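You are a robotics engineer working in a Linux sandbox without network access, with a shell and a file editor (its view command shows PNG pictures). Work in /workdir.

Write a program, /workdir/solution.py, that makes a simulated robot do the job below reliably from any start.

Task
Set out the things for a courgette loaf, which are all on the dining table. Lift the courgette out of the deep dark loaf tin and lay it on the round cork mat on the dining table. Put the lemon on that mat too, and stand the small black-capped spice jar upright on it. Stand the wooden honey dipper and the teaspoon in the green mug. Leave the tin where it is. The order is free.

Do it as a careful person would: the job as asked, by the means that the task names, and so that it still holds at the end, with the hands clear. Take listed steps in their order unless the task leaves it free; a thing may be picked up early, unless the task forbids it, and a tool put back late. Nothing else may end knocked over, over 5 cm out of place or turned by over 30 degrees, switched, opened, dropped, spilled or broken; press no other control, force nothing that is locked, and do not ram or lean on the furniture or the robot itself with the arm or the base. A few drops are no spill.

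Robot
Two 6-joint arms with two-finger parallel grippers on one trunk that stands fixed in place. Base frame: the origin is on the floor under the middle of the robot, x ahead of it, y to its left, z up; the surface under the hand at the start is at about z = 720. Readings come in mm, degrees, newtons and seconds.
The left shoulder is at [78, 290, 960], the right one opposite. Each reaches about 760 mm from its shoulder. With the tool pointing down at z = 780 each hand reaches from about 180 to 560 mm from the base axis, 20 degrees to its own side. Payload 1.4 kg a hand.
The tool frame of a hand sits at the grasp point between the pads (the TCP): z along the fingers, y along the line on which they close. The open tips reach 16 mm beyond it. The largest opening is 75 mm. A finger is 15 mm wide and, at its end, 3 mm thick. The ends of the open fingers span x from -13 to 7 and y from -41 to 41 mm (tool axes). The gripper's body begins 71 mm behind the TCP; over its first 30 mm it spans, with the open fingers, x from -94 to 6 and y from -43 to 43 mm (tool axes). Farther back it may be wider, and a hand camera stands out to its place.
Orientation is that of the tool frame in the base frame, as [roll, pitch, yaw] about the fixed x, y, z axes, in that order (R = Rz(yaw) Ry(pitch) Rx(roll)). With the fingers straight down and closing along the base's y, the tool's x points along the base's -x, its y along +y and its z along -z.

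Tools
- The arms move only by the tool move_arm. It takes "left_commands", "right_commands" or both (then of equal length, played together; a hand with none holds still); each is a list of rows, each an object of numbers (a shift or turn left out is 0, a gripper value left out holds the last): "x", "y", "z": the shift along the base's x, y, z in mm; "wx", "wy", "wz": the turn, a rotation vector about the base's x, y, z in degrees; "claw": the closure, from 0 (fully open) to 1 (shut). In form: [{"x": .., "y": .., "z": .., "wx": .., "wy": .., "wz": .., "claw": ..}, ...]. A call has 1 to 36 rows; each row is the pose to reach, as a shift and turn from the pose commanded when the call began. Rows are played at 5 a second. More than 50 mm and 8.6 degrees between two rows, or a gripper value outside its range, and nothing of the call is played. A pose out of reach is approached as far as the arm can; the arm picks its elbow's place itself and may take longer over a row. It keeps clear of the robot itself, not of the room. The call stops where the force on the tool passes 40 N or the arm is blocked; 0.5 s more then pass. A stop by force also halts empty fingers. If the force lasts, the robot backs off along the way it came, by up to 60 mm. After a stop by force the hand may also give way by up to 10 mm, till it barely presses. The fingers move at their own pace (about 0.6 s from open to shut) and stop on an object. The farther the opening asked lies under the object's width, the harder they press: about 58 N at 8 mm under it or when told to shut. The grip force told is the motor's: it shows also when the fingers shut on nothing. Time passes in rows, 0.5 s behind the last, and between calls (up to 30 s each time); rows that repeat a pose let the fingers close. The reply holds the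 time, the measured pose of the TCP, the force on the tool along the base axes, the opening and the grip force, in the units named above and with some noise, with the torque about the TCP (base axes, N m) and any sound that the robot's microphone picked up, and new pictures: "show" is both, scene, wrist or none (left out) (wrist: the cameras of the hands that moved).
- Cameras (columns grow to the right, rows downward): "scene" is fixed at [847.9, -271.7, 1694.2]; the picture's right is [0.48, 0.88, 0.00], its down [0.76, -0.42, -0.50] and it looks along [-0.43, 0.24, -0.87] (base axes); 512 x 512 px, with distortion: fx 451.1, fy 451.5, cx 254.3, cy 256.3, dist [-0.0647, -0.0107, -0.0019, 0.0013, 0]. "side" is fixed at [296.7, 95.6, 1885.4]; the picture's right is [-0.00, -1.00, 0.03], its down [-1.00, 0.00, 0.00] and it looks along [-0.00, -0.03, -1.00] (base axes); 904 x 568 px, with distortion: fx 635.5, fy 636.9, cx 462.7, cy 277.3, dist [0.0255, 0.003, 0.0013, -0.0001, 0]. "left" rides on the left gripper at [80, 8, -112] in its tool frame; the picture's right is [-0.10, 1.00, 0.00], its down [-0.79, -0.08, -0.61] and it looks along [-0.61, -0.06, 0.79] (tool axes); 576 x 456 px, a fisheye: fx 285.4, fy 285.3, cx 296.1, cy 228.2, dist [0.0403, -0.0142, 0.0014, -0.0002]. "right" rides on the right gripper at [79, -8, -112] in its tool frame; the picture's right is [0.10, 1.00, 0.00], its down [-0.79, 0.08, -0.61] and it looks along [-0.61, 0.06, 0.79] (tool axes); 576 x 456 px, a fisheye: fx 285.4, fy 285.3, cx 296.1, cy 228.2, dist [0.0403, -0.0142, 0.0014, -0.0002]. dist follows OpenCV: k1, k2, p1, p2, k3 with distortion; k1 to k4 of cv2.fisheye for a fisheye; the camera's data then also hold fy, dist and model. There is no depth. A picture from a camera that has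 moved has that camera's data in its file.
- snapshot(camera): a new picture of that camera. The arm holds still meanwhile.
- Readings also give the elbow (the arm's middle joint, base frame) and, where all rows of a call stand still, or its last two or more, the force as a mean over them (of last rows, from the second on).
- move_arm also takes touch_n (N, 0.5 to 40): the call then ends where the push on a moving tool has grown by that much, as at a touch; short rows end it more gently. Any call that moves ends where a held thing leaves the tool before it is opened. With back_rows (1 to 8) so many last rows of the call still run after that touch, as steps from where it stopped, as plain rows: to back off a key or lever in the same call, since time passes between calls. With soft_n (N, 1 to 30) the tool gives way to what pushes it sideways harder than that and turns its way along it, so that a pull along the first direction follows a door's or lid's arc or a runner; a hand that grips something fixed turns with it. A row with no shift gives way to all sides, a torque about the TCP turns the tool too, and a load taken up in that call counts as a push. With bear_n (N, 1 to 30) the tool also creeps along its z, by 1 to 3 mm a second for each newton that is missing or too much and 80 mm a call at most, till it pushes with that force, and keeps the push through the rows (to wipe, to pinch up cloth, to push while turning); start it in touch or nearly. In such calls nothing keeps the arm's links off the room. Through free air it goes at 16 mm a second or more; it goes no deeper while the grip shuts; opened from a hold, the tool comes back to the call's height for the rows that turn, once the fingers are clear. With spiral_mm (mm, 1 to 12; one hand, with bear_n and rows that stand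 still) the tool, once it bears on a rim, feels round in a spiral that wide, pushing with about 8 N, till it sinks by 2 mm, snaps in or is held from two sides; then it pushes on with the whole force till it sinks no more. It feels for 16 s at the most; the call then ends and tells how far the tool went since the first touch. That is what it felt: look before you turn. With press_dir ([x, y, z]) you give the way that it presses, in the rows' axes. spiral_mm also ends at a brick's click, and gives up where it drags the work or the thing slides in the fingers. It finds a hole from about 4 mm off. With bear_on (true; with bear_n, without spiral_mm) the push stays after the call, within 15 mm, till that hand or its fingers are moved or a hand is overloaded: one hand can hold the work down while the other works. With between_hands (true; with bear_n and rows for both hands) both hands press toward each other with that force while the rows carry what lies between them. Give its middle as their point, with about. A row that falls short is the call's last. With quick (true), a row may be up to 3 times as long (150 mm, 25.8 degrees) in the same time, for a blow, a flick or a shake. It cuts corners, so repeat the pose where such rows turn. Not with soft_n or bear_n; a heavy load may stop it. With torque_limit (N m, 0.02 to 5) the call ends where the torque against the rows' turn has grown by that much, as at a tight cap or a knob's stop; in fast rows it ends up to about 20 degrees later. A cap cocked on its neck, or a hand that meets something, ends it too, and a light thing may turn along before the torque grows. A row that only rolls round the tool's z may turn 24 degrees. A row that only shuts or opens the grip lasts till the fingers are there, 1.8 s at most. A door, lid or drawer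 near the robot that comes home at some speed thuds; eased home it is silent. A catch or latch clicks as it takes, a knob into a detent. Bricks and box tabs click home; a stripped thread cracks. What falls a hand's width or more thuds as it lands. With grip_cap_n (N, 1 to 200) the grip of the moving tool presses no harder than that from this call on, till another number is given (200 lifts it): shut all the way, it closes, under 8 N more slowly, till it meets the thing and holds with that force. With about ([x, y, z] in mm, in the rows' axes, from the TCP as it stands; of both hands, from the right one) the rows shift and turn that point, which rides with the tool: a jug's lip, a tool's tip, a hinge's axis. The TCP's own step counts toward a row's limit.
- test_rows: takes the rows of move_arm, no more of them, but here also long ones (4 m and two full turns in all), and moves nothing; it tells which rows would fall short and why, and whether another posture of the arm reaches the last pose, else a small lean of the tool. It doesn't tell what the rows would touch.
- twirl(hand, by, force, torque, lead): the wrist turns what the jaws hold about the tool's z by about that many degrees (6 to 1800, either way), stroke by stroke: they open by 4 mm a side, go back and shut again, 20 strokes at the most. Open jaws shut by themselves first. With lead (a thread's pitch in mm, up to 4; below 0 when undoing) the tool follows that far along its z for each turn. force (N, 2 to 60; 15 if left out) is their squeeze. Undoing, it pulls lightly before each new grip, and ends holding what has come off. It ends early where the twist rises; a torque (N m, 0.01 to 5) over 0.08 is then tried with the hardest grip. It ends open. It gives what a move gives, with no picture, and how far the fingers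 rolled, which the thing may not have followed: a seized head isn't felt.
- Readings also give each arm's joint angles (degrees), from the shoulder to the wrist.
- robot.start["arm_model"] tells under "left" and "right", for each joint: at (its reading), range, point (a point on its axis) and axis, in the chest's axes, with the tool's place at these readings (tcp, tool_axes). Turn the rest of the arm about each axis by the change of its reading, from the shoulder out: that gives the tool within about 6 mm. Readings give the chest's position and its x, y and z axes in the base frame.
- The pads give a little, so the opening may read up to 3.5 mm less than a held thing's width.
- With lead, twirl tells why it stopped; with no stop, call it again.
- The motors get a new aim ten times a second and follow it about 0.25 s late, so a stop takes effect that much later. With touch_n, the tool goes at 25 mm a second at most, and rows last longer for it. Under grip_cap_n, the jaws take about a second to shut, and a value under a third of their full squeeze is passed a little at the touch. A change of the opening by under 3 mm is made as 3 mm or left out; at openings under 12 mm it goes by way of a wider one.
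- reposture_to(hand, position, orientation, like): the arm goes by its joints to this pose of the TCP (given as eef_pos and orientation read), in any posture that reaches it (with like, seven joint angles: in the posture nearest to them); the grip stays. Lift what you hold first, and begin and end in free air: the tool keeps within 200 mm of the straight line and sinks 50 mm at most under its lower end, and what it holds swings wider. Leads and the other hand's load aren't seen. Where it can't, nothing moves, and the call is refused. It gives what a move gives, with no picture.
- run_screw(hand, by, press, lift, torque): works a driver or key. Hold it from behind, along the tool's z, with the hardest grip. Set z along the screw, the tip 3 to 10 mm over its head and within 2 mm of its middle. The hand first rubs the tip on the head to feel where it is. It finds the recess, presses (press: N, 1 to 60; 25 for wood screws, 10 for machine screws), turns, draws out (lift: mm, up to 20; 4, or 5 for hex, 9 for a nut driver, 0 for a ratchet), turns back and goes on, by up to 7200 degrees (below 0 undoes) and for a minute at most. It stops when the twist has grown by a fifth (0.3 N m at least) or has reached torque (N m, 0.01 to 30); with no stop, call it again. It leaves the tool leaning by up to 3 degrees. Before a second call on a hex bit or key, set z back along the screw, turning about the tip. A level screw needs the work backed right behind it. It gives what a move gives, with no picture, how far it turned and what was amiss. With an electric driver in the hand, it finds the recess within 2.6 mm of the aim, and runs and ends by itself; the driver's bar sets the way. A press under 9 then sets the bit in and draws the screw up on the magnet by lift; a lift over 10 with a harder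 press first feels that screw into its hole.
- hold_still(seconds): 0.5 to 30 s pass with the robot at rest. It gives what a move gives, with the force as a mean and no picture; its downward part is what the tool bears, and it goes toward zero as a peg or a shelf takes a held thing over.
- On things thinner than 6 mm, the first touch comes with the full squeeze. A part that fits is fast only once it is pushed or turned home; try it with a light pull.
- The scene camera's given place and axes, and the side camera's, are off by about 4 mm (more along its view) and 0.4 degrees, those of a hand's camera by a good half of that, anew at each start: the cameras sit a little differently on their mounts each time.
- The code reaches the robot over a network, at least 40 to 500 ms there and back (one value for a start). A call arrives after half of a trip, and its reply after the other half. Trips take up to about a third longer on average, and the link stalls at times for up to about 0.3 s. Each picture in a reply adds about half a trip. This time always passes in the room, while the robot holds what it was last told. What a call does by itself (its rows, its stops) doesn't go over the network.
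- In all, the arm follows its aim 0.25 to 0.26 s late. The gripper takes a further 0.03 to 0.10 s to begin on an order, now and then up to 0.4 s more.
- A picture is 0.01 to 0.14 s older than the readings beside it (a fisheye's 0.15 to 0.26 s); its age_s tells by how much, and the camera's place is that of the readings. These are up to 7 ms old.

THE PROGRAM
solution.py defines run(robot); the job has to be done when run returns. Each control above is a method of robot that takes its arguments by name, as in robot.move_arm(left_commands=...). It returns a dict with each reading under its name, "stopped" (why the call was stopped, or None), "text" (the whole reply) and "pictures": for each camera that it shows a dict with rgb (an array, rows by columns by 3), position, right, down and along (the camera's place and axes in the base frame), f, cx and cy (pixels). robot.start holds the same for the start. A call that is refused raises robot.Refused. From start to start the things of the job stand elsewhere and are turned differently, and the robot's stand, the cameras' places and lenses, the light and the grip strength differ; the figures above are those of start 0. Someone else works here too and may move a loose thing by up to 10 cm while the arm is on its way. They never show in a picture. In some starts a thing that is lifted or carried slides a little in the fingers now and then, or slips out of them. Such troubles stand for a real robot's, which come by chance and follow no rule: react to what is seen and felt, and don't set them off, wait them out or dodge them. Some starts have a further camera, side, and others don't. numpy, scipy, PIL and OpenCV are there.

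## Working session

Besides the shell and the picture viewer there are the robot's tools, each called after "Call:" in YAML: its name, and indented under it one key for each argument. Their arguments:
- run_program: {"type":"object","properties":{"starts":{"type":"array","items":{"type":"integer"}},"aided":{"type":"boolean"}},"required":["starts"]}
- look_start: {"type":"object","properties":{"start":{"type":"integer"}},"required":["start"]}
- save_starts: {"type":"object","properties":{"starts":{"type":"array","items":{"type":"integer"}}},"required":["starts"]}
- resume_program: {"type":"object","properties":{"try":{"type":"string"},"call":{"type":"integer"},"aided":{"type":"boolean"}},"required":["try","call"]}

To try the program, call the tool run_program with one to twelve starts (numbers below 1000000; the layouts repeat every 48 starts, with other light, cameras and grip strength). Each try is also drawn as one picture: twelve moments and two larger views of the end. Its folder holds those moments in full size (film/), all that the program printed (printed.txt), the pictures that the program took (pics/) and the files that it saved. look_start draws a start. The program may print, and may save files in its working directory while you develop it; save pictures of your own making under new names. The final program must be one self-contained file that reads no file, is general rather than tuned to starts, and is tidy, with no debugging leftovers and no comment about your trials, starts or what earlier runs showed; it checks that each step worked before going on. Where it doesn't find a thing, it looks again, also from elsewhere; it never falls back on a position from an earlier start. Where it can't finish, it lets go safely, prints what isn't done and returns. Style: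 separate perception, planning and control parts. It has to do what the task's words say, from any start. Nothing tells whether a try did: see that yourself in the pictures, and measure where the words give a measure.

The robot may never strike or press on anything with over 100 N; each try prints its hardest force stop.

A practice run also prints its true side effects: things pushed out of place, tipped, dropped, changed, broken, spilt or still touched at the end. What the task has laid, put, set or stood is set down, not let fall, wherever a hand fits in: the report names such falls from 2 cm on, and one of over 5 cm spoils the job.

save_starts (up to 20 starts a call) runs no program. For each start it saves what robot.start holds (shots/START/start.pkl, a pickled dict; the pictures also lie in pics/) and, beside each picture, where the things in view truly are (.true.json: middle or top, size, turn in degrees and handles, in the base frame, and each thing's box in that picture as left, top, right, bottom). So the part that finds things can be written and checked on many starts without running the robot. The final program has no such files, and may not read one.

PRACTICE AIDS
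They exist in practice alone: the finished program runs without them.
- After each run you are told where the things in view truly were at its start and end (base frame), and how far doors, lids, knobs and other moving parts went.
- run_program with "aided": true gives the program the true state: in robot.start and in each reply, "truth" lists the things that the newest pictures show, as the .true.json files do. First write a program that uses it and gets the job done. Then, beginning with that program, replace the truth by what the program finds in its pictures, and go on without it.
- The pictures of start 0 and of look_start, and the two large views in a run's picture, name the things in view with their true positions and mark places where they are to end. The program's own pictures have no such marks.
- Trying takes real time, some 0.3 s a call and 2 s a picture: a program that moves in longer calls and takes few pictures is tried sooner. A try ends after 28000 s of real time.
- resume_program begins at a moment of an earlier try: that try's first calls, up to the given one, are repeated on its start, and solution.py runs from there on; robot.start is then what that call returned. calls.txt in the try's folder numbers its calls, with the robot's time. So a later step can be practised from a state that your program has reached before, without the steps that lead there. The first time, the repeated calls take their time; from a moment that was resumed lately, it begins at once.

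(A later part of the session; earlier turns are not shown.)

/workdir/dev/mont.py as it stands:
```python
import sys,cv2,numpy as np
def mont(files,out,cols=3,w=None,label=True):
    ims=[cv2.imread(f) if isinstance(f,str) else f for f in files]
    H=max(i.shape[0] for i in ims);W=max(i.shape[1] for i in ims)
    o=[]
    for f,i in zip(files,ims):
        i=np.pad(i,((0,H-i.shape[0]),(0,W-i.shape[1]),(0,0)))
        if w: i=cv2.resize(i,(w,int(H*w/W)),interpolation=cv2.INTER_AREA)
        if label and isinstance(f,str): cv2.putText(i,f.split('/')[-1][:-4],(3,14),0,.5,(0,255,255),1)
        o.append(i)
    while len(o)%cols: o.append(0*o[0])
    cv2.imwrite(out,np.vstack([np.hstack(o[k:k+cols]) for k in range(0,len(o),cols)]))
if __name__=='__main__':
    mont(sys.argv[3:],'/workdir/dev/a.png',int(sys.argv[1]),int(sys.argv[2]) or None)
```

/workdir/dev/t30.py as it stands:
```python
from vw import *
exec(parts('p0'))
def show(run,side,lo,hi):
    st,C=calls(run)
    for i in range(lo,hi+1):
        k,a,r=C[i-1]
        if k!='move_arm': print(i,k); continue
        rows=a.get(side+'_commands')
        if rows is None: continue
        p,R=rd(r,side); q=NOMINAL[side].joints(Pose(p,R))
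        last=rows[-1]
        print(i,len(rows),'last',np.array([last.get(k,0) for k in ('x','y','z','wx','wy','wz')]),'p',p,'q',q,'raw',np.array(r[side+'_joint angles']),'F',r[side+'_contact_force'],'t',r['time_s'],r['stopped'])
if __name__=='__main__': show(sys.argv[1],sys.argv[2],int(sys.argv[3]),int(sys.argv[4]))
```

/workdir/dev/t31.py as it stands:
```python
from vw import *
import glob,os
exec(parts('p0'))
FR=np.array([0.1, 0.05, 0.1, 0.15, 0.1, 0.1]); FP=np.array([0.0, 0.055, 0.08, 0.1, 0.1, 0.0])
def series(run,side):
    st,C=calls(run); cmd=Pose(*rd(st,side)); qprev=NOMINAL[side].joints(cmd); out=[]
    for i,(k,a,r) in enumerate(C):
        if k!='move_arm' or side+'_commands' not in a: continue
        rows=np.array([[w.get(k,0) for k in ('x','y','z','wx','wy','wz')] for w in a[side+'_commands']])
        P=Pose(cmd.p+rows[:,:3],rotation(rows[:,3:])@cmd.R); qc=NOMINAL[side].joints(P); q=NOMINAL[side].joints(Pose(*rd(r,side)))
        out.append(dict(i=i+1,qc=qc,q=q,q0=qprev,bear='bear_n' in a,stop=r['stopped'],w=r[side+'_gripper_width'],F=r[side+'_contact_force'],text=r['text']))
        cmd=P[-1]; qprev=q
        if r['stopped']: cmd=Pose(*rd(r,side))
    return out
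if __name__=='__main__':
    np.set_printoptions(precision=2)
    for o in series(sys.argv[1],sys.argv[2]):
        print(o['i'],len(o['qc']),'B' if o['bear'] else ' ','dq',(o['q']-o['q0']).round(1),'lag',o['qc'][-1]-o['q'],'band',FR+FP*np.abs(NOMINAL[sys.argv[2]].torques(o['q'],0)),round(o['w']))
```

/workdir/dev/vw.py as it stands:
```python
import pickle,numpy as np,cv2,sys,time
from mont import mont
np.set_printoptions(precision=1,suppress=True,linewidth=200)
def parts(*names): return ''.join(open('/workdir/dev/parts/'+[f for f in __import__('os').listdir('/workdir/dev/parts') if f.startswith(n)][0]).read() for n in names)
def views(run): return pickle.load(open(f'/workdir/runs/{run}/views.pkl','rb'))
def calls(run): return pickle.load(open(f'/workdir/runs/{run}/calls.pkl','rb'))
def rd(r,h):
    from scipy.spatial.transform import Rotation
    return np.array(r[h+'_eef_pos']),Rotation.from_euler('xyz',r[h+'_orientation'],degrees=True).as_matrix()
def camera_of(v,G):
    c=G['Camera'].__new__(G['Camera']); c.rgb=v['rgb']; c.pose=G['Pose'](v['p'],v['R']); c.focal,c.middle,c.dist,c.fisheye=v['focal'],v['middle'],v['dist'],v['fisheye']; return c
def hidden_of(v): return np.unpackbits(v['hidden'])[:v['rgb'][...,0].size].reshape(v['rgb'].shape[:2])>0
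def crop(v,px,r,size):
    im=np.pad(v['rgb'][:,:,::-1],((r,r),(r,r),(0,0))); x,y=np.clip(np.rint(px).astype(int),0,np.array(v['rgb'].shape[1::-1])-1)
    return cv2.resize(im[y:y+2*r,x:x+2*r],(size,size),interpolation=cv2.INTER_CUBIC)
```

```bash
cd /workdir/runs; for d in 012_*; do grep EXP $d/log.txt | sed "s/^c[0-9]* v[0-9]* EXP/${d#012_start}/"; done | sort -k2,3 -k5,5n | cut -c1-150
```

```text
16 flipped 176
16 flipped 176
16 flipped 176
16 flipped 176
16 flipped 176
16 flipped 176
16 flipped 176
16 flipped 176
16 flipped 176
16 flipped 176
16 flipped 176
16 flipped 176
16 flipped 176
16 spoon A tip -30.3 lean 12.9 x 1 roll -0.4 z 3.5 w 7.6 f 58.2 | w 7.6 f 57.9 up 26.5 tilt 178 [741.0, 760.0] moved 2.2
3 spoon A tip -29.0 lean 8.3 x 1 roll 9.1 z 3.6 w 6.7 f 52.0 | w 6.7 f 52.2 up 19.5 tilt 11 [736.0, 757.0] moved 5.4
19 spoon A tip -24.1 lean -8.9 x 1 roll -0.2 z 2.5 w 6.4 f 50.8 | LOST
1 spoon A tip -23.0 lean 11.1 x -1 roll 6.8 z 3.2 w 6.4 f 57.0 | w 6.4 f 57.2 up 25.5 tilt 8 [742.0, 761.0] moved 0.9
13 spoon A tip -22.2 lean 24.7 x -1 roll -0.7 z -0.7 w 1.8 f 59.0 | w 1.8 f 58.4 up 25.5 tilt 88 [731.0, 770.0] moved 6.4
22 spoon A tip -22.2 lean 24.7 x 1 roll 0.1 z 2.5 w 6.7 f 55.7 | w 6.7 f 56.1 up 25.5 tilt 17 [737.0, 761.0] moved 2.8
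1 spoon A tip -20.5 lean -9.4 x -1 roll 4.9 z 3.4 w 6.2 f 57.2 | w 6.2 f 57.4 up 24.5 tilt 12 [738.0, 759.0] moved 2.0
3 spoon A tip -19.4 lean 6.3 x 1 roll 0.4 z 3.7 w 6.5 f 52.0 | w 6.4 f 51.7 up 24.5 tilt 9 [737.0, 757.0] moved 3.0
22 spoon A tip -19.0 lean 22.0 x 1 roll -0.2 z 1.3 w 6.3 f 55.8 | w 6.3 f 55.8 up 27.5 tilt 11 [741.0, 761.0] moved 3.0
22 spoon A tip -18.2 lean 3.1 x 1 roll 0.5 z 2.2 w 6.3 f 55.8 | w 6.3 f 55.9 up 29.5 tilt 12 [741.0, 762.0] moved 1.0
19 spoon A tip -17.8 lean 2.9 x 1 roll -1.3 z 13.0 w 0.0 f 36.5 | w 0.0 f 36.2 up 1.5 tilt 5 [719.0, 735.0] moved 0.1
5 spoon A tip -15.8 lean 4.4 x 1 roll -0.0 z 1.6 w 6.1 f 54.8 | w 6.1 f 54.9 up 12.5 tilt 17 [724.0, 747.0] moved 3.2
16 spoon A tip -13.7 lean 8.7 x 1 roll -0.0 z 3.4 w 6.4 f 58.0 | w 6.4 f 57.9 up 25.5 tilt 176 [738.0, 761.0] moved 2.2
1 spoon A tip -13.2 lean -0.1 x -1 roll 0.6 z 2.7 w 5.6 f 57.0 | w 5.6 f 57.0 up 24.5 tilt 22 [736.0, 760.0] moved 4.1
14 spoon A tip -12.5 lean 25.0 x 1 roll -0.2 z 3.9 w 6.2 f 52.9 | w 6.2 f 52.6 up 22.5 tilt 3 [740.0, 757.0] moved 4.1
13 spoon A tip -10.1 lean 1.3 x -1 roll -0.0 z -1.9 w 6.0 f 59.0 | w 5.7 f 59.2 up 21.5 tilt 5 [736.0, 753.0] moved 2.1
13 spoon A tip -9.6 lean 12.9 x -1 roll 1.4 z -0.7 w 5.5 f 58.6 | w 5.5 f 58.5 up 21.5 tilt 2 [740.0, 756.0] moved 1.4
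5 spoon A tip -9.2 lean 5.1 x 1 roll -0.3 z 1.9 w 5.7 f 55.1 | w 5.7 f 55.1 up 5.5 tilt 15 [720.0, 742.0] moved 5.0
16 spoon A tip -7.6 lean -3.0 x 1 roll 0.1 z 2.9 w 5.6 f 57.9 | w 5.6 f 57.9 up 26.5 tilt 175 [739.0, 761.0] moved 1.0
3 spoon A tip -6.9 lean 4.2 x 1 roll -0.1 z 3.1 w 5.8 f 52.2 | w 5.8 f 52.0 up 22.5 tilt 1 [738.0, 754.0] moved 1.0
14 spoon A tip -6.1 lean -3.5 x 1 roll 1.8 z 2.0 w 5.6 f 53.6 | LOST
14 spoon A tip -1.6 lean 22.2 x 1 roll 0.4 z 2.4 w 5.6 f 53.5 | w 5.3 f 53.6 up 22.5 tilt 10 [736.0, 755.0] moved 2.3
5 spoon A tip -1.2 lean 6.0 x 1 roll 3.3 z 2.1 w 5.3 f 54.9 | w 5.3 f 54.8 up 17.5 tilt 3 [735.0, 751.0] moved 1.0
19 spoon A tip -0.8 lean 29.1 x 1 roll -0.1 z 2.0 w 5.9 f 51.5 | w 5.7 f 50.2 up 19.5 tilt 4 [734.0, 751.0] moved 5.1
1 spoon B tip -29.6 lean 0.8 x -1 roll 3.9 z 3.2 w 7.0 f 32.8 | w 7.0 f 32.5 up 28.5 tilt 19 [740.0, 763.0] moved 2.2
22 spoon B tip -27.9 lean 9.5 x 1 roll 0.3 z 1.9 w 7.4 f 15.2 | w 7.4 f 14.8 up 26.5 tilt 2 [741.0, 757.0] moved 5.0
3 spoon B tip -25.7 lean 24.3 x 1 roll 0.2 z 4.1 w 6.8 f 34.4 | w 2.2 f 10.4 up 18.5 tilt 87 [723.0, 766.0] moved 2.0
19 spoon B tip -25.5 lean 21.6 x 1 roll 0.9 z 0.1 w 6.8 f 35.7 | w 6.8 f 35.2 up 13.5 tilt 13 [729.0, 751.0] moved 2.3
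13 spoon B tip -23.9 lean 32.9 x -1 roll 0.3 z 0.5 w 6.8 f 29.8 | w 6.8 f 28.6 up 19.5 tilt 2 [737.0, 755.0] moved 6.9
19 spoon B tip -23.9 lean 7.6 x 1 roll -4.3 z 2.6 w 6.6 f 33.4 | w 6.6 f 34.2 up 22.5 tilt 1 [740.0, 756.0] moved 3.1
14 spoon B tip -21.0 lean 25.0 x 1 roll -0.1 z 2.6 w 6.7 f 44.3 | w 6.4 f 43.5 up 20.5 tilt 13 [733.0, 755.0] moved 2.2
3 spoon B tip -19.7 lean 7.8 x 1 roll 0.4 z 2.8 w 6.7 f 19.1 | w 6.6 f 19.0 up 17.5 tilt 10 [730.0, 750.0] moved 5.8
3 spoon B tip -19.3 lean 31.2 x 1 roll 0.1 z 4.4 w 7.0 f 38.9 | w 7.0 f 38.8 up 14.5 tilt 1 [732.0, 747.0] moved 5.8
5 spoon B tip -17.9 lean -2.9 x 1 roll 0.1 z 1.4 w 6.8 f 9.8 | w 6.8 f 9.2 up 19.5 tilt 7 [733.0, 751.0] moved 2.2
14 spoon B tip -17.0 lean 1.9 x 1 roll 0.1 z 2.4 w 6.4 f 16.1 | w 6.4 f 15.6 up 24.5 tilt 18 [738.0, 761.0] moved 3.0
16 spoon B tip -16.5 lean 16.9 x 1 roll 0.2 z 3.3 w 7.2 f 11.1 | w 7.2 f 11.1 up 23.5 tilt 171 [735.0, 759.0] moved 2.0
13 spoon B tip -14.7 lean -2.5 x -1 roll -0.1 z -1.8 w 6.2 f 18.7 | w 6.2 f 17.5 up 16.5 tilt 1 [736.0, 751.0] moved 1.0
22 spoon B tip -13.3 lean 30.9 x 1 roll -2.0 z 0.4 w 6.7 f 14.1 | w 6.7 f 14.6 up 24.5 tilt 22 [737.0, 765.0] moved 1.2
1 spoon B tip -12.9 lean 14.2 x 1 roll -6.7 z 3.0 w 6.2 f 32.9 | w 6.2 f 33.2 up 24.5 tilt 2 [742.0, 759.0] moved 4.0
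13 spoon B tip -11.4 lean 9.8 x -1 roll -0.0 z -1.3 w 0.0 f 15.3 | w 0.0 f 14.3 up 0.5 tilt 18 [716.0, 739.0] moved 81.6
22 spoon B tip -11.2 lean 21.1 x 1 roll 0.2 z 2.0 w 6.3 f 12.5 | w 6.3 f 12.6 up 28.5 tilt 14 [740.0, 762.0] moved 2.0
5 spoon B tip -11.1 lean 3.3 x 1 roll 0.2 z 1.7 w 6.1 f 18.0 | w 6.1 f 18.3 up 16.5 tilt 18 [731.0, 755.0] moved 1.4
1 spoon B tip -10.9 lean 4.9 x -1 roll 6.0 z 3.5 w 5.9 f 29.0 | w 5.9 f 28.9 up 23.5 tilt 19 [737.0, 761.0] moved 1.0
16 spoon B tip -9.7 lean -0.1 x 1 roll -0.1 z 3.1 w 6.4 f 26.3 | w 6.4 f 26.0 up 24.5 tilt 174 [737.0, 759.0] moved 2.8
5 spoon B tip -9.0 lean 4.2 x 1 roll -0.1 z 1.8 w 6.1 f 19.3 | w 6.1 f 19.1 up 19.5 tilt 12 [732.0, 753.0] moved 1.0
16 spoon B tip -7.7 lean -1.7 x 1 roll 0.1 z 2.9 w 6.4 f 19.3 | w 6.4 f 20.1 up 27.5 tilt 176 [740.0, 762.0] moved 0.0
19 spoon B tip -3.5 lean 1.0 x 1 roll 2.2 z 1.7 w 5.8 f 16.1 | w 5.8 f 15.7 up 23.5 tilt 26 [737.0, 763.0] moved 4.4
14 spoon B tip -2.7 lean 0.4 x 1 roll 0.4 z -0.6 w 2.2 f 24.6 | w 2.2 f 25.0 up 25.5 tilt 87 [732.0, 772.0] moved 4.5
5 spoon C tip -35.0 lean -3.6 x 1 roll -0.9 z 1.0 w 7.2 f 9.3 | w 7.2 f 9.8 up 7.5 tilt 18 [721.0, 746.0] moved 7.3
13 spoon C tip -31.1 lean -2.3 x -1 roll 0.8 z -1.4 w 7.3 f 8.6 | w 7.3 f 7.7 up 22.5 tilt 19 [733.0, 756.0] moved 4.0
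14 spoon C tip -29.3 lean 23.3 x 1 roll -0.1 z 2.6 w 7.6 f 6.8 | w 7.6 f 7.6 up 23.5 tilt 17 [734.0, 758.0] moved 3.2
3 spoon C tip -27.9 lean 2.9 x 1 roll 0.4 z 3.3 w 7.0 f 28.0 | w 7.0 f 27.5 up 24.5 tilt 18 [735.0, 759.0] moved 4.1
5 spoon C tip -26.2 lean -0.7 x 1 roll -0.1 z 1.8 w 7.2 f 9.8 | w 7.2 f 8.8 up 18.5 tilt 13 [731.0, 753.0] moved 2.2
22 spoon C tip -23.3 lean 10.2 x 1 roll 0.2 z 2.2 w 6.7 f 31.4 | w 6.7 f 30.0 up 28.5 tilt 15 [740.0, 763.0] moved 3.1
16 spoon C tip -19.1 lean 11.4 x 1 roll -0.0 z 3.5 w 2.4 f 5.6 | w 2.4 f 5.3 up 26.5 tilt 86 [730.0, 770.0] moved 4.5
13 spoon C tip -18.9 lean 23.1 x -1 roll 0.0 z -0.3 w 6.5 f 7.4 | w 6.5 f 7.3 up 18.5 tilt 15 [732.0, 758.0] moved 9.0
19 spoon C tip -17.7 lean 1.3 x 1 roll 0.1 z 1.7 w 6.5 f 36.2 | w 6.4 f 36.1 up 17.5 tilt 9 [731.0, 750.0] moved 5.7
22 spoon C tip -16.8 lean 26.8 x 1 roll -1.4 z 1.4 w 7.0 f 10.5 | w 7.0 f 10.0 up 29.5 tilt 18 [741.0, 766.0] moved 2.0
13 spoon C tip -15.2 lean 19.8 x -1 roll -0.1 z -0.5 w 6.5 f 9.2 | w 6.5 f 9.4 up 18.5 tilt 1 [737.0, 753.0] moved 4.9
1 spoon C tip -14.0 lean 13.9 x 1 roll -5.8 z 3.2 w 6.4 f 30.8 | w 6.4 f 31.1 up 24.5 tilt 20 [738.0, 763.0] moved 3.2
3 spoon C tip -13.6 lean 11.8 x 1 roll 0.8 z 3.8 w 2.5 f 9.2 | w 2.5 f 8.9 up 23.5 tilt 88 [729.0, 771.0] moved 4.0
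16 spoon C tip -13.5 lean 13.2 x 1 roll 0.0 z 3.1 w 6.8 f 40.7 | w 6.8 f 40.9 up 26.5 tilt 176 [739.0, 761.0] moved 2.8
22 spoon C tip -13.5 lean 19.5 x 1 roll -0.3 z 1.6 w 7.0 f 5.9 | w 7.0 f 5.2 up 28.5 tilt 29 [740.0, 769.0] moved 3.6
19 spoon C tip -13.0 lean 1.0 x 1 roll -1.2 z 1.7 w 6.6 f 8.3 | w 6.6 f 8.2 up 19.5 tilt 18 [735.0, 758.0] moved 3.0
5 spoon C tip -11.5 lean 0.7 x 1 roll 0.2 z 1.4 w 6.1 f 21.6 | w 6.1 f 22.1 up 8.5 tilt 5 [721.0, 740.0] moved 5.8
1 spoon C tip -10.6 lean 3.9 x -1 roll 2.8 z 3.2 w 6.2 f 8.6 | w 6.2 f 8.2 up 24.5 tilt 18 [737.0, 760.0] moved 2.0
3 spoon C tip -10.2 lean 7.2 x 1 roll 0.5 z 3.0 w 6.5 f 7.4 | w 6.5 f 8.3 up 20.5 tilt 14 [734.0, 758.0] moved 4.2
14 spoon C tip -9.1 lean 3.6 x 1 roll 0.4 z 0.6 w 6.4 f 4.8 | w 6.4 f 4.7 up 19.5 tilt 12 [732.0, 754.0] moved 0.2
14 spoon C tip -7.3 lean 6.9 x 1 roll 0.1 z 2.7 w 6.4 f 7.8 | w 6.2 f 7.6 up 26.5 tilt 10 [739.0, 759.0] moved 1.0
19 spoon C tip -6.9 lean 23.2 x 1 roll 0.1 z 0.7 w 6.4 f 10.6 | w 6.4 f 10.0 up 19.5 tilt 14 [731.0, 754.0] moved 1.1
1 spoon C tip -6.3 lean 27.6 x -1 roll 6.0 z 4.4 w 6.4 f 8.1 | w 6.4 f 7.6 up 25.5 tilt 20 [739.0, 763.0] moved 1.0
16 spoon C tip -5.6 lean 17.4 x 1 roll 0.4 z 3.7 w 6.4 f 28.5 | w 6.4 f 28.6 up 25.5 tilt 171 [737.0, 761.0] moved 1.4
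13 spoon D tip -30.1 lean 13.8 x -1 roll 0.2 z -1.1 w 6.5 f 48.5 | w 6.5 f 48.7 up 24.5 tilt 13 [737.0, 759.0] moved 3.6
16 spoon D tip -29.4 lean 3.9 x 1 roll -0.0 z 3.4 w 8.0 f 43.0 | w 8.0 f 42.4 up 25.5 tilt 175 [738.0, 761.0] moved 3.6
14 spoon D tip -27.8 lean 8.0 x 1 roll -0.1 z 2.0 w 6.7 f 42.5 | w 6.7 f 42.9 up 27.5 tilt 14 [740.0, 762.0] moved 1.0
19 spoon D tip -26.0 lean -5.4 x 1 roll -0.1 z 1.3 w 6.7 f 44.1 | w 6.6 f 44.1 up 22.5 tilt 1 [739.0, 753.0] moved 3.2
22 spoon D tip -23.2 lean 22.9 x 1 roll -0.0 z 2.2 w 6.7 f 47.4 | w 6.7 f 48.2 up 31.5 tilt 18 [742.0, 765.0] moved 2.8
22 spoon D tip -22.5 lean 25.7 x 1 roll -0.3 z 1.2 w 6.7 f 48.9 | w 6.7 f 48.2 up 29.5 tilt 18 [740.0, 765.0] moved 4.1
5 spoon D tip -22.2 lean 0.5 x 1 roll -0.3 z 1.6 w 6.8 f 19.7 | w 6.5 f 19.7 up 16.5 tilt 17 [729.0, 752.0] moved 5.2
3 spoon D tip -20.1 lean -9.4 x 1 roll -1.8 z 8.8 w 6.1 f 47.1 | w 6.1 f 47.4 up 26.5 tilt 13 [740.0, 761.0] moved 8.6
3 spoon D tip -19.8 lean 14.9 x 1 roll 0.4 z 3.1 w 6.2 f 42.7 | w 6.2 f 43.1 up 14.5 tilt 14 [725.0, 750.0] moved 5.8
19 spoon D tip -18.0 lean 0.2 x 1 roll -0.0 z 16.3 w 5.0 f 1.1 | w 4.7 f 0.1 up 3.5 tilt 13 [717.0, 738.0] moved 3.2
14 spoon D tip -16.0 lean 8.6 x 1 roll 0.0 z 2.8 w 6.4 f 46.2 | w 6.4 f 45.9 up 27.5 tilt 2 [742.0, 758.0] moved 1.0
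1 spoon D tip -15.7 lean 25.7 x -1 roll 8.1 z 4.5 w 6.2 f 25.3 | LOST
3 spoon D tip -15.6 lean 25.7 x 1 roll -0.1 z 4.2 w 6.5 f 45.4 | w 6.5 f 45.5 up 16.5 tilt 7 [733.0, 752.0] moved 4.5
13 spoon D tip -15.3 lean 9.9 x -1 roll -0.1 z -1.5 w 6.5 f 21.2 | w 6.5 f 20.1 up 22.5 tilt 5 [736.0, 755.0] moved 4.3
19 spoon D tip -15.2 lean 3.6 x 1 roll 0.1 z 0.7 w 6.2 f 45.6 | w 6.0 f 44.4 up 25.5 tilt 17 [737.0, 761.0] moved 3.0
1 spoon D tip -12.2 lean -2.0 x -1 roll 0.3 z 3.3 w 6.4 f 25.3 | w 6.2 f 24.6 up 24.5 tilt 15 [736.0, 759.0] moved 2.8
5 spoon D tip -12.1 lean 0.1 x 1 roll -0.2 z 1.2 w 6.1 f 18.8 | w 6.1 f 18.1 up 17.5 tilt 9 [732.0, 751.0] moved 2.0
14 spoon D tip -11.6 lean 5.5 x 1 roll 0.4 z 1.1 w 6.2 f 48.0 | w 6.2 f 17.6 up 22.5 tilt 19 [733.0, 756.0] moved 5.7
13 spoon D tip -10.9 lean 2.1 x -1 roll 0.4 z -1.1 w 6.0 f 19.3 | w 6.0 f 18.5 up 9.5 tilt 2 [727.0, 745.0] moved 6.4
5 spoon D tip -10.4 lean 0.8 x 1 roll -0.1 z 1.6 w 6.1 f 16.0 | w 6.1 f 15.8 up 6.5 tilt 10 [720.0, 740.0] moved 2.0
16 spoon D tip -8.5 lean 28.3 x 1 roll 0.6 z 3.1 w 6.4 f 19.9 | LOST
1 spoon D tip -8.4 lean -4.3 x -1 roll 0.3 z 3.4 w 6.2 f 20.1 | w 5.9 f 19.5 up 22.5 tilt 15 [734.0, 759.0] moved 2.0
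16 spoon D tip -7.7 lean 11.7 x 1 roll -0.0 z 3.2 w 6.0 f 48.7 | w 6.0 f 48.7 up 25.5 tilt 176 [738.0, 760.0] moved 2.8
22 spoon D tip -6.6 lean 17.5 x 1 roll 1.8 z 2.0 w 5.9 f 51.3 | w 6.3 f 18.5 up 27.5 tilt 3 [744.0, 761.0] moved 1.0
1 spoon E tip -30.6 lean -2.1 x -1 roll 0.9 z 3.0 w 7.3 f 21.3 | w 7.0 f 19.9 up 21.5 tilt 21 [733.0, 757.0] moved 3.6
1 spoon E tip -30.3 lean -10.6 x -1 roll 6.0 z 3.5 w 6.7 f 44.0 | w 6.7 f 44.7 up 27.5 tilt 17 [740.0, 762.0] moved 2.0
3 spoon E tip -29.1 lean 1.1 x 1 roll 6.3 z 1.5 w 7.0 f 27.7 | w 7.0 f 26.9 up 21.5 tilt 2 [740.0, 756.0] moved 6.0
5 spoon E tip -28.2 lean -1.2 x 1 roll -0.5 z 1.7 w 6.5 f 38.3 | w 6.5 f 38.5 up 20.5 tilt 19 [732.0, 756.0] moved 3.6
16 spoon E tip -27.7 lean 12.7 x 1 roll -0.3 z 3.4 w 7.6 f 35.5 | w 7.6 f 34.5 up 29.5 tilt 156 [738.0, 768.0] moved 2.2
16 spoon E tip -25.6 lean -1.2 x 1 roll 0.3 z 2.3 w 6.8 f 20.1 | LOST
22 spoon E tip -23.3 lean 13.2 x 1 roll -0.1 z 1.5 w 7.0 f 15.9 | w 7.0 f 16.1 up 26.5 tilt 14 [738.0, 760.0] moved 1.0
5 spoon E tip -21.6 lean 3.5 x 1 roll 0.3 z 2.1 w 6.5 f 44.5 | w 6.5 f 44.3 up 11.5 tilt 4 [729.0, 745.0] moved 1.0
1 spoon E tip -21.4 lean -3.1 x -1 roll 0.3 z 3.2 w 6.7 f 44.7 | w 6.4 f 43.9 up 27.5 tilt 7 [740.0, 759.0] moved 1.0
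3 spoon E tip -21.3 lean -6.3 x 1 roll 0.4 z 3.1 w 6.5 f 28.3 | w 6.5 f 27.7 up 22.5 tilt 14 [738.0, 759.0] moved 4.0
14 spoon E tip -18.8 lean 5.9 x 1 roll 0.3 z 1.5 w 6.2 f 45.5 | w 6.2 f 45.0 up 29.5 tilt 14 [741.0, 763.0] moved 3.2
22 spoon E tip -18.7 lean 29.2 x 1 roll 0.1 z 2.7 w 6.7 f 42.1 | w 6.7 f 40.9 up 29.5 tilt 10 [743.0, 764.0] moved 4.5
19 spoon E tip -18.2 lean 9.7 x 1 roll -4.5 z 5.6 w 6.1 f 28.8 | w 6.1 f 28.5 up 31.5 tilt 14 [746.0, 769.0] moved 3.1
19 spoon E tip -13.9 lean 15.7 x 1 roll 0.0 z 1.8 w 6.1 f 38.0 | w 6.1 f 38.8 up 22.5 tilt 18 [734.0, 757.0] moved 2.1
13 spoon E tip -13.0 lean -3.4 x -1 roll 0.1 z -2.2 w 6.2 f 11.0 | w 0.0 f 23.3 up 1.5 tilt 13 [717.0, 738.0] moved 8.0 | LOST
16 spoon E tip -12.6 lean 24.7 x 1 roll -0.0 z 3.7 w 7.2 f 15.8 | w 7.2 f 16.2 up 27.5 tilt 177 [740.0, 761.0] moved 3.0
13 spoon E tip -12.3 lean 3.0 x -1 roll 0.0 z -1.7 w 6.0 f 18.0 | w 6.0 f 17.8 up 25.5 tilt 14 [737.0, 760.0] moved 2.2
19 spoon E tip -11.9 lean -5.4 x 1 roll -0.1 z 1.9 w 6.0 f 41.4 | w 6.3 f 16.3 up 23.5 tilt 4 [738.0, 756.0] moved 3.1
22 spoon E tip -9.7 lean 31.4 x 1 roll 0.1 z 2.2 w 6.7 f 13.8 | w 6.7 f 13.5 up 25.5 tilt 16 [741.0, 764.0] moved 4.4
14 spoon E tip -8.3 lean -6.0 x 1 roll -0.1 z 1.8 w 5.9 f 17.0 | w 5.9 f 16.1 up 29.5 tilt 18 [740.0, 764.0] moved 1.4
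5 spoon E tip -6.4 lean 7.4 x 1 roll 3.0 z 2.0 w 6.1 f 18.8 | w 6.1 f 18.8 up 21.5 tilt 14 [737.0, 759.0] moved 3.2
3 spoon E tip -6.1 lean 2.8 x 1 roll 0.3 z 3.2 w 6.0 f 16.5 | w 6.0 f 16.7 up 22.5 tilt 13 [739.0, 760.0] moved 3.6
13 spoon E tip -4.7 lean 8.0 x -1 roll -0.2 z -1.2 w 5.7 f 17.6 | w 5.7 f 18.2 up 23.5 tilt 1 [742.0, 758.0] moved 3.1
14 spoon E tip -2.6 lean -6.9 x 1 roll -0.0 z 2.6 w 5.6 f 16.6 | w 5.6 f 16.4 up 20.5 tilt 5 [737.0, 755.0] moved 4.1
```

```bash
cd /workdir/dev; grep -B4 -E 'z 1[36]\.[03] w|z 8.8 w' ../runs/012_start19/log.txt ../runs/012_start3/log.txt | cut -c1-200; python3 - <<'E'
from vw import *
st,C=calls('012_start19')
for i,(k,a,r) in enumerate(C):
    if k=='move_arm' and 'bear_n' in a and 'grip_cap_n' not in a:
        p0=C[i-1][2]
        print(i+1,np.array(p0['left_eef_pos']),p0['left_contact_force'],'->',np.array(r['left_eef_pos'])-p0['left_eef_pos'],r['left_contact_force'],r['left_joint angles'])
ims=[]
for s in (20,22,18,21):
    V=views(f'011_start{s}')
    for i in (18,19,23): ims.append(V[i]['rgb'][20:380,100:500,::-1])
mont(ims,'a.png',6,330)
E
```

```text
../runs/012_start19/log.txt-c95 v25   look left missing []
../runs/012_start19/log.txt-c101 v25   miss [ -1.7  -4.  -28.7]
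../runs/012_start19/log.txt-c105 v26   look left missing []
../runs/012_start19/log.txt-c106 v26   miss [-0.3  1.1 -1.5]
../runs/012_start19/log.txt:c106 v26 EXP spoon D tip -18.0 lean 0.2 x 1 roll -0.0 z 16.3 w 5.0 f 1.1 | w 4.7 f 0.1 up 3.5 tilt 13 [717.0, 738.0] moved 3.2
--
../runs/012_start19/log.txt-c124 v31   look left missing []
../runs/012_start19/log.txt-c130 v31   miss [ -0.4   1.2 -25.7]
../runs/012_start19/log.txt-c134 v32   look left missing []
../runs/012_start19/log.txt-c135 v32   miss [-0.7 -0.5 -0.7]
../runs/012_start19/log.txt:c135 v32 EXP spoon A tip -17.8 lean 2.9 x 1 roll -1.3 z 13.0 w 0.0 f 36.5 | w 0.0 f 36.2 up 1.5 tilt 5 [719.0, 735.0] moved 0.1
--
../runs/012_start3/log.txt-c186 v46   look left missing []
../runs/012_start3/log.txt-c192 v46   miss [  0.1  -7.9 -18.2]
../runs/012_start3/log.txt-c196 v47   look left missing []
../runs/012_start3/log.txt-c197 v47   miss [ 1.  -1.4 -0.5]
../runs/012_start3/log.txt:c197 v47 EXP spoon D tip -20.1 lean -9.4 x 1 roll -1.8 z 8.8 w 6.1 f 47.1 | w 6.1 f 47.4 up 26.5 tilt 13 [740.0, 761.0] moved 8.6
13 [241.3 -33.8 744.8] [-1.4, 2.2, 2.6] -> [ 0.   0.  -4.6] [-1.9, 1.1, 5.1] [69.1, 61.4, 0.0, 72.9, 59.0, 101.2, -24.1]
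25 [241.  -12.2 745.3] [0.2, -0.3, 2.7] -> [-0.9  1.8 -5.8] [-2.1, 2.8, 5.4] [68.5, 58.0, 0.0, 80.8, 55.4, 102.1, -26.2]
36 [239.6 -12.2 746.8] [-0.5, -0.5, 1.8] -> [ 0.   0.3 -4.7] [-2.0, 1.2, 4.4] [65.4, 42.6, 0.0, 104.2, 30.4, 93.1, -34.0]
49 [240.5 -10.9 743.2] [-0.8, 0.7, 0.3] -> [ 0.9 -3.1 -2. ] [-0.9, 2.7, 3.6] [68.2, 51.0, 0.0, 91.3, 44.5, 99.6, -33.9]
61 [238.9  -4.8 741.3] [-1.3, -0.5, 1.2] -> [-0.7  0.4 -3.2] [-1.1, 1.9, 4.9] [69.9, 61.4, 0.0, 77.2, 60.4, 104.9, -28.1]
73 [242.4  -4.  747.8] [-0.8, -0.6, 1.7] -> [ 0.2  0.3 -4. ] [-2.2, 1.0, 5.4] [64.7, 38.3, 0.0, 111.7, 22.7, 93.3, -35.8]
86 [238.8  -9.  745.7] [1.3, -3.8, -3.5] -> [ 2.  -5.3 -2.6] [0.9, -1.9, 4.9] [65.3, 40.4, 0.0, 107.7, 26.4, 91.5, -40.3]
102 [235.4 -11.1 774.5] [0.0, 0.3, 2.8] -> [ -0.1  -0.5 -17.4] [-0.7, 0.8, 2.1] [65.5, 37.8, 0.0, 108.2, 29.1, 90.5, -41.4]
114 [235.8   0.1 744.9] [-0.4, 2.6, 0.3] -> [ 0.8 -1.4 -1.4] [-1.1, 1.7, 5.6] [62.6, 35.9, 0.0, 115.3, 20.5, 85.6, -44.0]
131 [233.  -13.2 771.6] [-0.3, 1.0, 1.6] -> [ -0.3  -1.2 -17.8] [0.7, -0.4, 2.7] [66.1, 40.3, 0.0, 104.7, 32.4, 91.0, -39.8]
148 [231.4 -21.4 761. ] [0.0, -0.1, 1.4] -> [ -0.2   0.3 -17.5] [0.2, 0.7, 1.8] [67.1, 47.1, 0.0, 95.7, 40.3, 91.7, -38.9]
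161 [234.6  -6.9 744.8] [-0.8, 0.4, 0.2] -> [ 0.2  0.  -2.2] [-1.0, 1.0, 5.7] [64.8, 40.5, 0.0, 107.6, 28.8, 89.3, -42.4]
176 [234.  -19.6 748. ] [-1.8, 0.9, 0.0] -> [ 0.1 -1.4 -3.9] [-2.4, 3.5, 6.0] [64.3, 38.0, 0.0, 111.3, 21.6, 86.4, -40.3]
193 [230.3 -13.1 761.1] [0.7, -0.2, 1.1] -> [  0.3  -1.3 -15.4] [-0.1, 0.5, 1.5] [67.1, 47.3, 0.0, 95.2, 42.3, 92.5, -37.8]
207 [233.2 -11.  747.2] [-0.1, 2.0, -0.8] -> [ 0.4 -1.5 -2.3] [-1.0, 3.5, 6.0] [62.7, 35.4, 0.0, 115.9, 17.8, 83.6, -42.6]
```

View /workdir/dev/a.png

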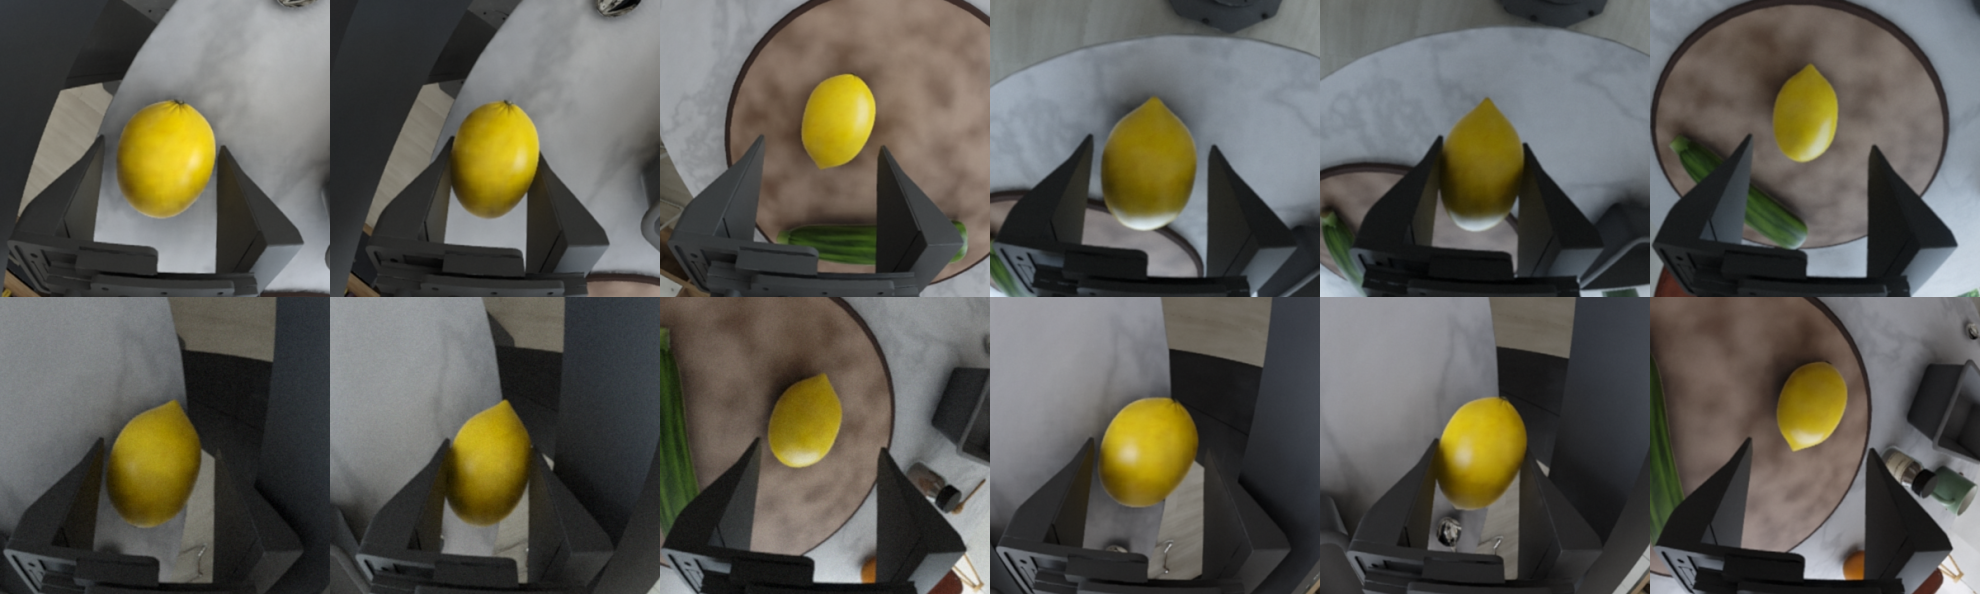

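```bash
cd /workdir/dev; python3 t30.py 012_start19 left 93 106 | cut -c1-230; python3 t31.py 012_start19 left | awk '$1>=86 && $1<=106' | cut -c1-150; grep -c . ../runs/012_*/log.txt | head -1; grep -h says ../runs/012_*/log.txt | cut -d' ' -f5- | sort | uniq -c | cut -c1-200;  grep -h ' miss ' ../runs/012_*/log.txt | python3 -c "
import sys,re,numpy as np
v=np.array([[float(x) for x in re.findall(r'-?\d+\.\d*',l.split('miss')[1])] for l in sys.stdin]); n=np.linalg.norm(v,axis=1); print(len(n),np.percentile(n,[50,90,97,100]))"
```

```text
93 snapshot
94 3 last [ -8.8   4.1 -18.6   0.5   1.7  -1.7] p [236.5 -12.4 781. ] q [-65.4  34.5 107.   33.3  -0.5  41.4] raw [ 65.4  34.5   0.  107.1  33.3  90.5 -41.4] F [-0.4, 1.2, 2.3] t 159.3 None
95 snapshot
96 6 last [ -4.   -1.9 -35.4  -0.4   0.8  -0. ] p [235.5 -11.5 775.7] q [-65.5  35.1 107.5  32.4  -0.5  41.3] raw [ 65.5  35.1   0.  107.5  32.3  90.5 -41.3] F [0.7, -0.2, 2.2] t 160.7 None
97 5 last [ -2.5  -3.8 -29.5  -0.7   0.6  -0. ] p [235.4 -11.4 775.7] q [-65.5  35.1 107.6  32.4  -0.5  41.3] raw [ 65.5  35.1   0.  107.5  32.3  90.5 -41.3] F [-0.3, -1.1, 2.4] t 161.8 None
98 5 last [ -2.4  -3.9 -29.5  -0.7   0.6  -0. ] p [235.4 -11.4 775.7] q [-65.5  35.1 107.6  32.4  -0.5  41.4] raw [ 65.5  35.1   0.  107.6  32.3  90.5 -41.3] F [0.0, -0.2, 1.1] t 162.8 None
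99 5 last [ -2.4  -3.9 -29.5  -0.7   0.6   0.1] p [235.3 -11.3 775.6] q [-65.5  35.1 107.6  32.3  -0.5  41.4] raw [ 65.5  35.1   0.  107.6  32.3  90.5 -41.3] F [0.5, -0.1, 1.2] t 163.9 None
100 5 last [ -2.3  -4.1 -29.4  -0.7   0.6   0.1] p [235.4 -11.1 774.5] q [-65.5  35.3 107.5  32.3  -0.5  41.4] raw [ 65.5  35.2   0.  107.6  32.2  90.5 -41.4] F [0.7, 0.5, 2.2] t 164.9 None
101 5 last [ -2.4  -4.3 -28.3  -0.8   0.6   0.1] p [235.4 -11.1 774.5] q [-65.5  35.3 107.5  32.3  -0.5  41.4] raw [ 65.5  35.2   0.  107.6  32.2  90.5 -41.4] F [0.0, 0.3, 2.8] t 166.0 None
102 6 last [0. 0. 0. 0. 0. 0.] p [235.3 -11.6 757.1] q [-65.5  37.8 108.1  29.2  -0.5  41.4] raw [ 65.5  37.8   0.  108.2  29.1  90.5 -41.4] F [-0.7, 0.8, 2.1] t 167.8 None
103 7 last [0 0 0 0 0 0] p [235.6 -13.  751.3] q [-65.5  38.5 108.6  27.5  -0.3  41.4] raw [ 65.5  38.5   0.  108.6  27.4  90.2 -41.4] F [-2.0, 4.1, 5.1] t 170.0 None
104 7 last [ 6.6 -7.9 42.  -1.7 -0.8  0. ] p [238.  -13.7 776.9] q [-65.2  35.  107.3  32.1  -0.2  41.7] raw [ 65.2  35.    0.  107.3  32.1  90.2 -41.7] F [0.9, -0.6, -2.3] t 172.1 None
105 snapshot
106 6 last [ -4.3   6.4 -32.7   1.4   0.5   0. ] p [236.4 -14.5 756. ] q [-65.4  37.9 108.3  28.2  -0.   41.6] raw [ 65.4  37.9   0.  108.3  28.2  90.1 -41.6] F [-0.3, 0.2, 1.6] t 174.3 None
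86 6 B dq [-0.1  0.3  0.2 -2.  -0.1 -0.1] lag [ -0.44 -10.01  -3.22  13.74  -0.16   0.21] band [0.1  0.57 0.4  0.16 0.1  0.1 ] 33
87 14 B dq [-0.1  0.3 -0.3  0.8  0.5 -0.2] lag [ -0.29 -10.3   -2.93  12.93  -0.63   0.45] band [0.1  0.57 0.4  0.16 0.1  0.1 ] 6
88 5   dq [ 0.2 -2.3 -0.   2.9 -0.   0.2] lag [ -0.21 -11.33  -5.51  15.89  -0.63   0.64] band [0.1  0.56 0.41 0.16 0.1  0.1 ] 6
90 4   dq [-0.1  1.8 -0.  -2.6  0.1 -0.2] lag [ -0.36 -10.69  -4.08  14.84  -0.87   0.52] band [0.1  0.57 0.4  0.16 0.1  0.1 ] 6
91 2   dq [ 0.  0. -0.  0.  0.  0.] lag [ -0.4  -10.73  -4.04  14.84  -0.88   0.48] band [0.1  0.57 0.4  0.16 0.1  0.1 ] 26
92 7   dq [ 0.2 -6.2 -1.4  7.8 -0.3  0.3] lag [-0.44 -9.53 -8.21 16.58 -0.58  0.43] band [0.1  0.55 0.44 0.16 0.1  0.1 ] 26
94 3   dq [-0.4  0.5  1.1 -2.   0.7  1. ] lag [-0.52 -9.34 -5.9  15.63  0.17  0.56] band [0.1  0.55 0.43 0.16 0.1  0.1 ] 39
96 6   dq [-0.1  0.6  0.5 -0.9  0.  -0.1] lag [-0.72 -6.63 -2.58  9.4   1.02  0.3 ] band [0.1  0.55 0.43 0.16 0.1  0.1 ] 39
97 5   dq [-0. -0.  0. -0. -0. -0.] lag [-0.91 -3.07 -0.56  3.43  1.86  0.08] band [0.1  0.55 0.43 0.16 0.1  0.1 ] 39
98 5   dq [-0.  -0.   0.  -0.   0.   0.1] lag [-1.1   1.01  0.72 -2.32  2.7  -0.24] band [0.1  0.55 0.43 0.16 0.1  0.1 ] 39
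99 5   dq [-0. -0.  0. -0. -0. -0.] lag [-1.28  5.52  1.23 -7.75  3.53 -0.56] band [0.1  0.55 0.43 0.16 0.1  0.1 ] 39
100 5   dq [ 0.   0.2 -0.1 -0.   0.   0. ] lag [ -1.48  10.18   1.1  -12.82   4.34  -0.91] band [0.1  0.55 0.43 0.16 0.1  0.1 ] 39
101 5   dq [0. 0. 0. 0. 0. 0.] lag [ -1.68  15.12   0.32 -17.54   5.14  -1.27] band [0.1  0.55 0.43 0.16 0.1  0.1 ] 39
102 6 B dq [-0.   2.5  0.6 -3.1 -0.  -0. ] lag [ -1.64  12.58  -0.27 -14.41   5.15  -1.22] band [0.1  0.56 0.41 0.16 0.1  0.1 ] 39
103 7 B dq [ 0.1  0.7  0.5 -1.7  0.3  0. ] lag [ -1.7   11.93  -0.76 -12.68   4.9   -1.25] band [0.1  0.56 0.41 0.16 0.1  0.1 ] 5
104 7   dq [ 0.3 -3.5 -1.3  4.7  0.   0.3] lag [ -1.57   8.52   0.66 -12.45   4.85  -1.11] band [0.1  0.55 0.43 0.16 0.1  0.1 ] 5
106 6   dq [-0.2  2.9  1.  -3.9  0.2 -0.1] lag [ -1.66  10.94  -0.22 -12.49   4.49  -1.31] band [0.1  0.56 0.41 0.16 0.1  0.1 ] 5
../runs/012_start1/log.txt:124
      1 says stopped in row 1 (left hand): the held thing left the tool; the commanded pose is now the measured one
      1 says stopped in row 4 (left hand): the held thing left the tool; the commanded pose is now the measured one
      1 says stopped in row 5 (left hand): the held thing left the tool; the commanded pose is now the measured one
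      3 says stopped in row 6 (left hand): the held thing left the tool; the commanded pose is now the measured one
234 [ 1.75783958  2.90392394  3.40323251 29.0272286 ]
```

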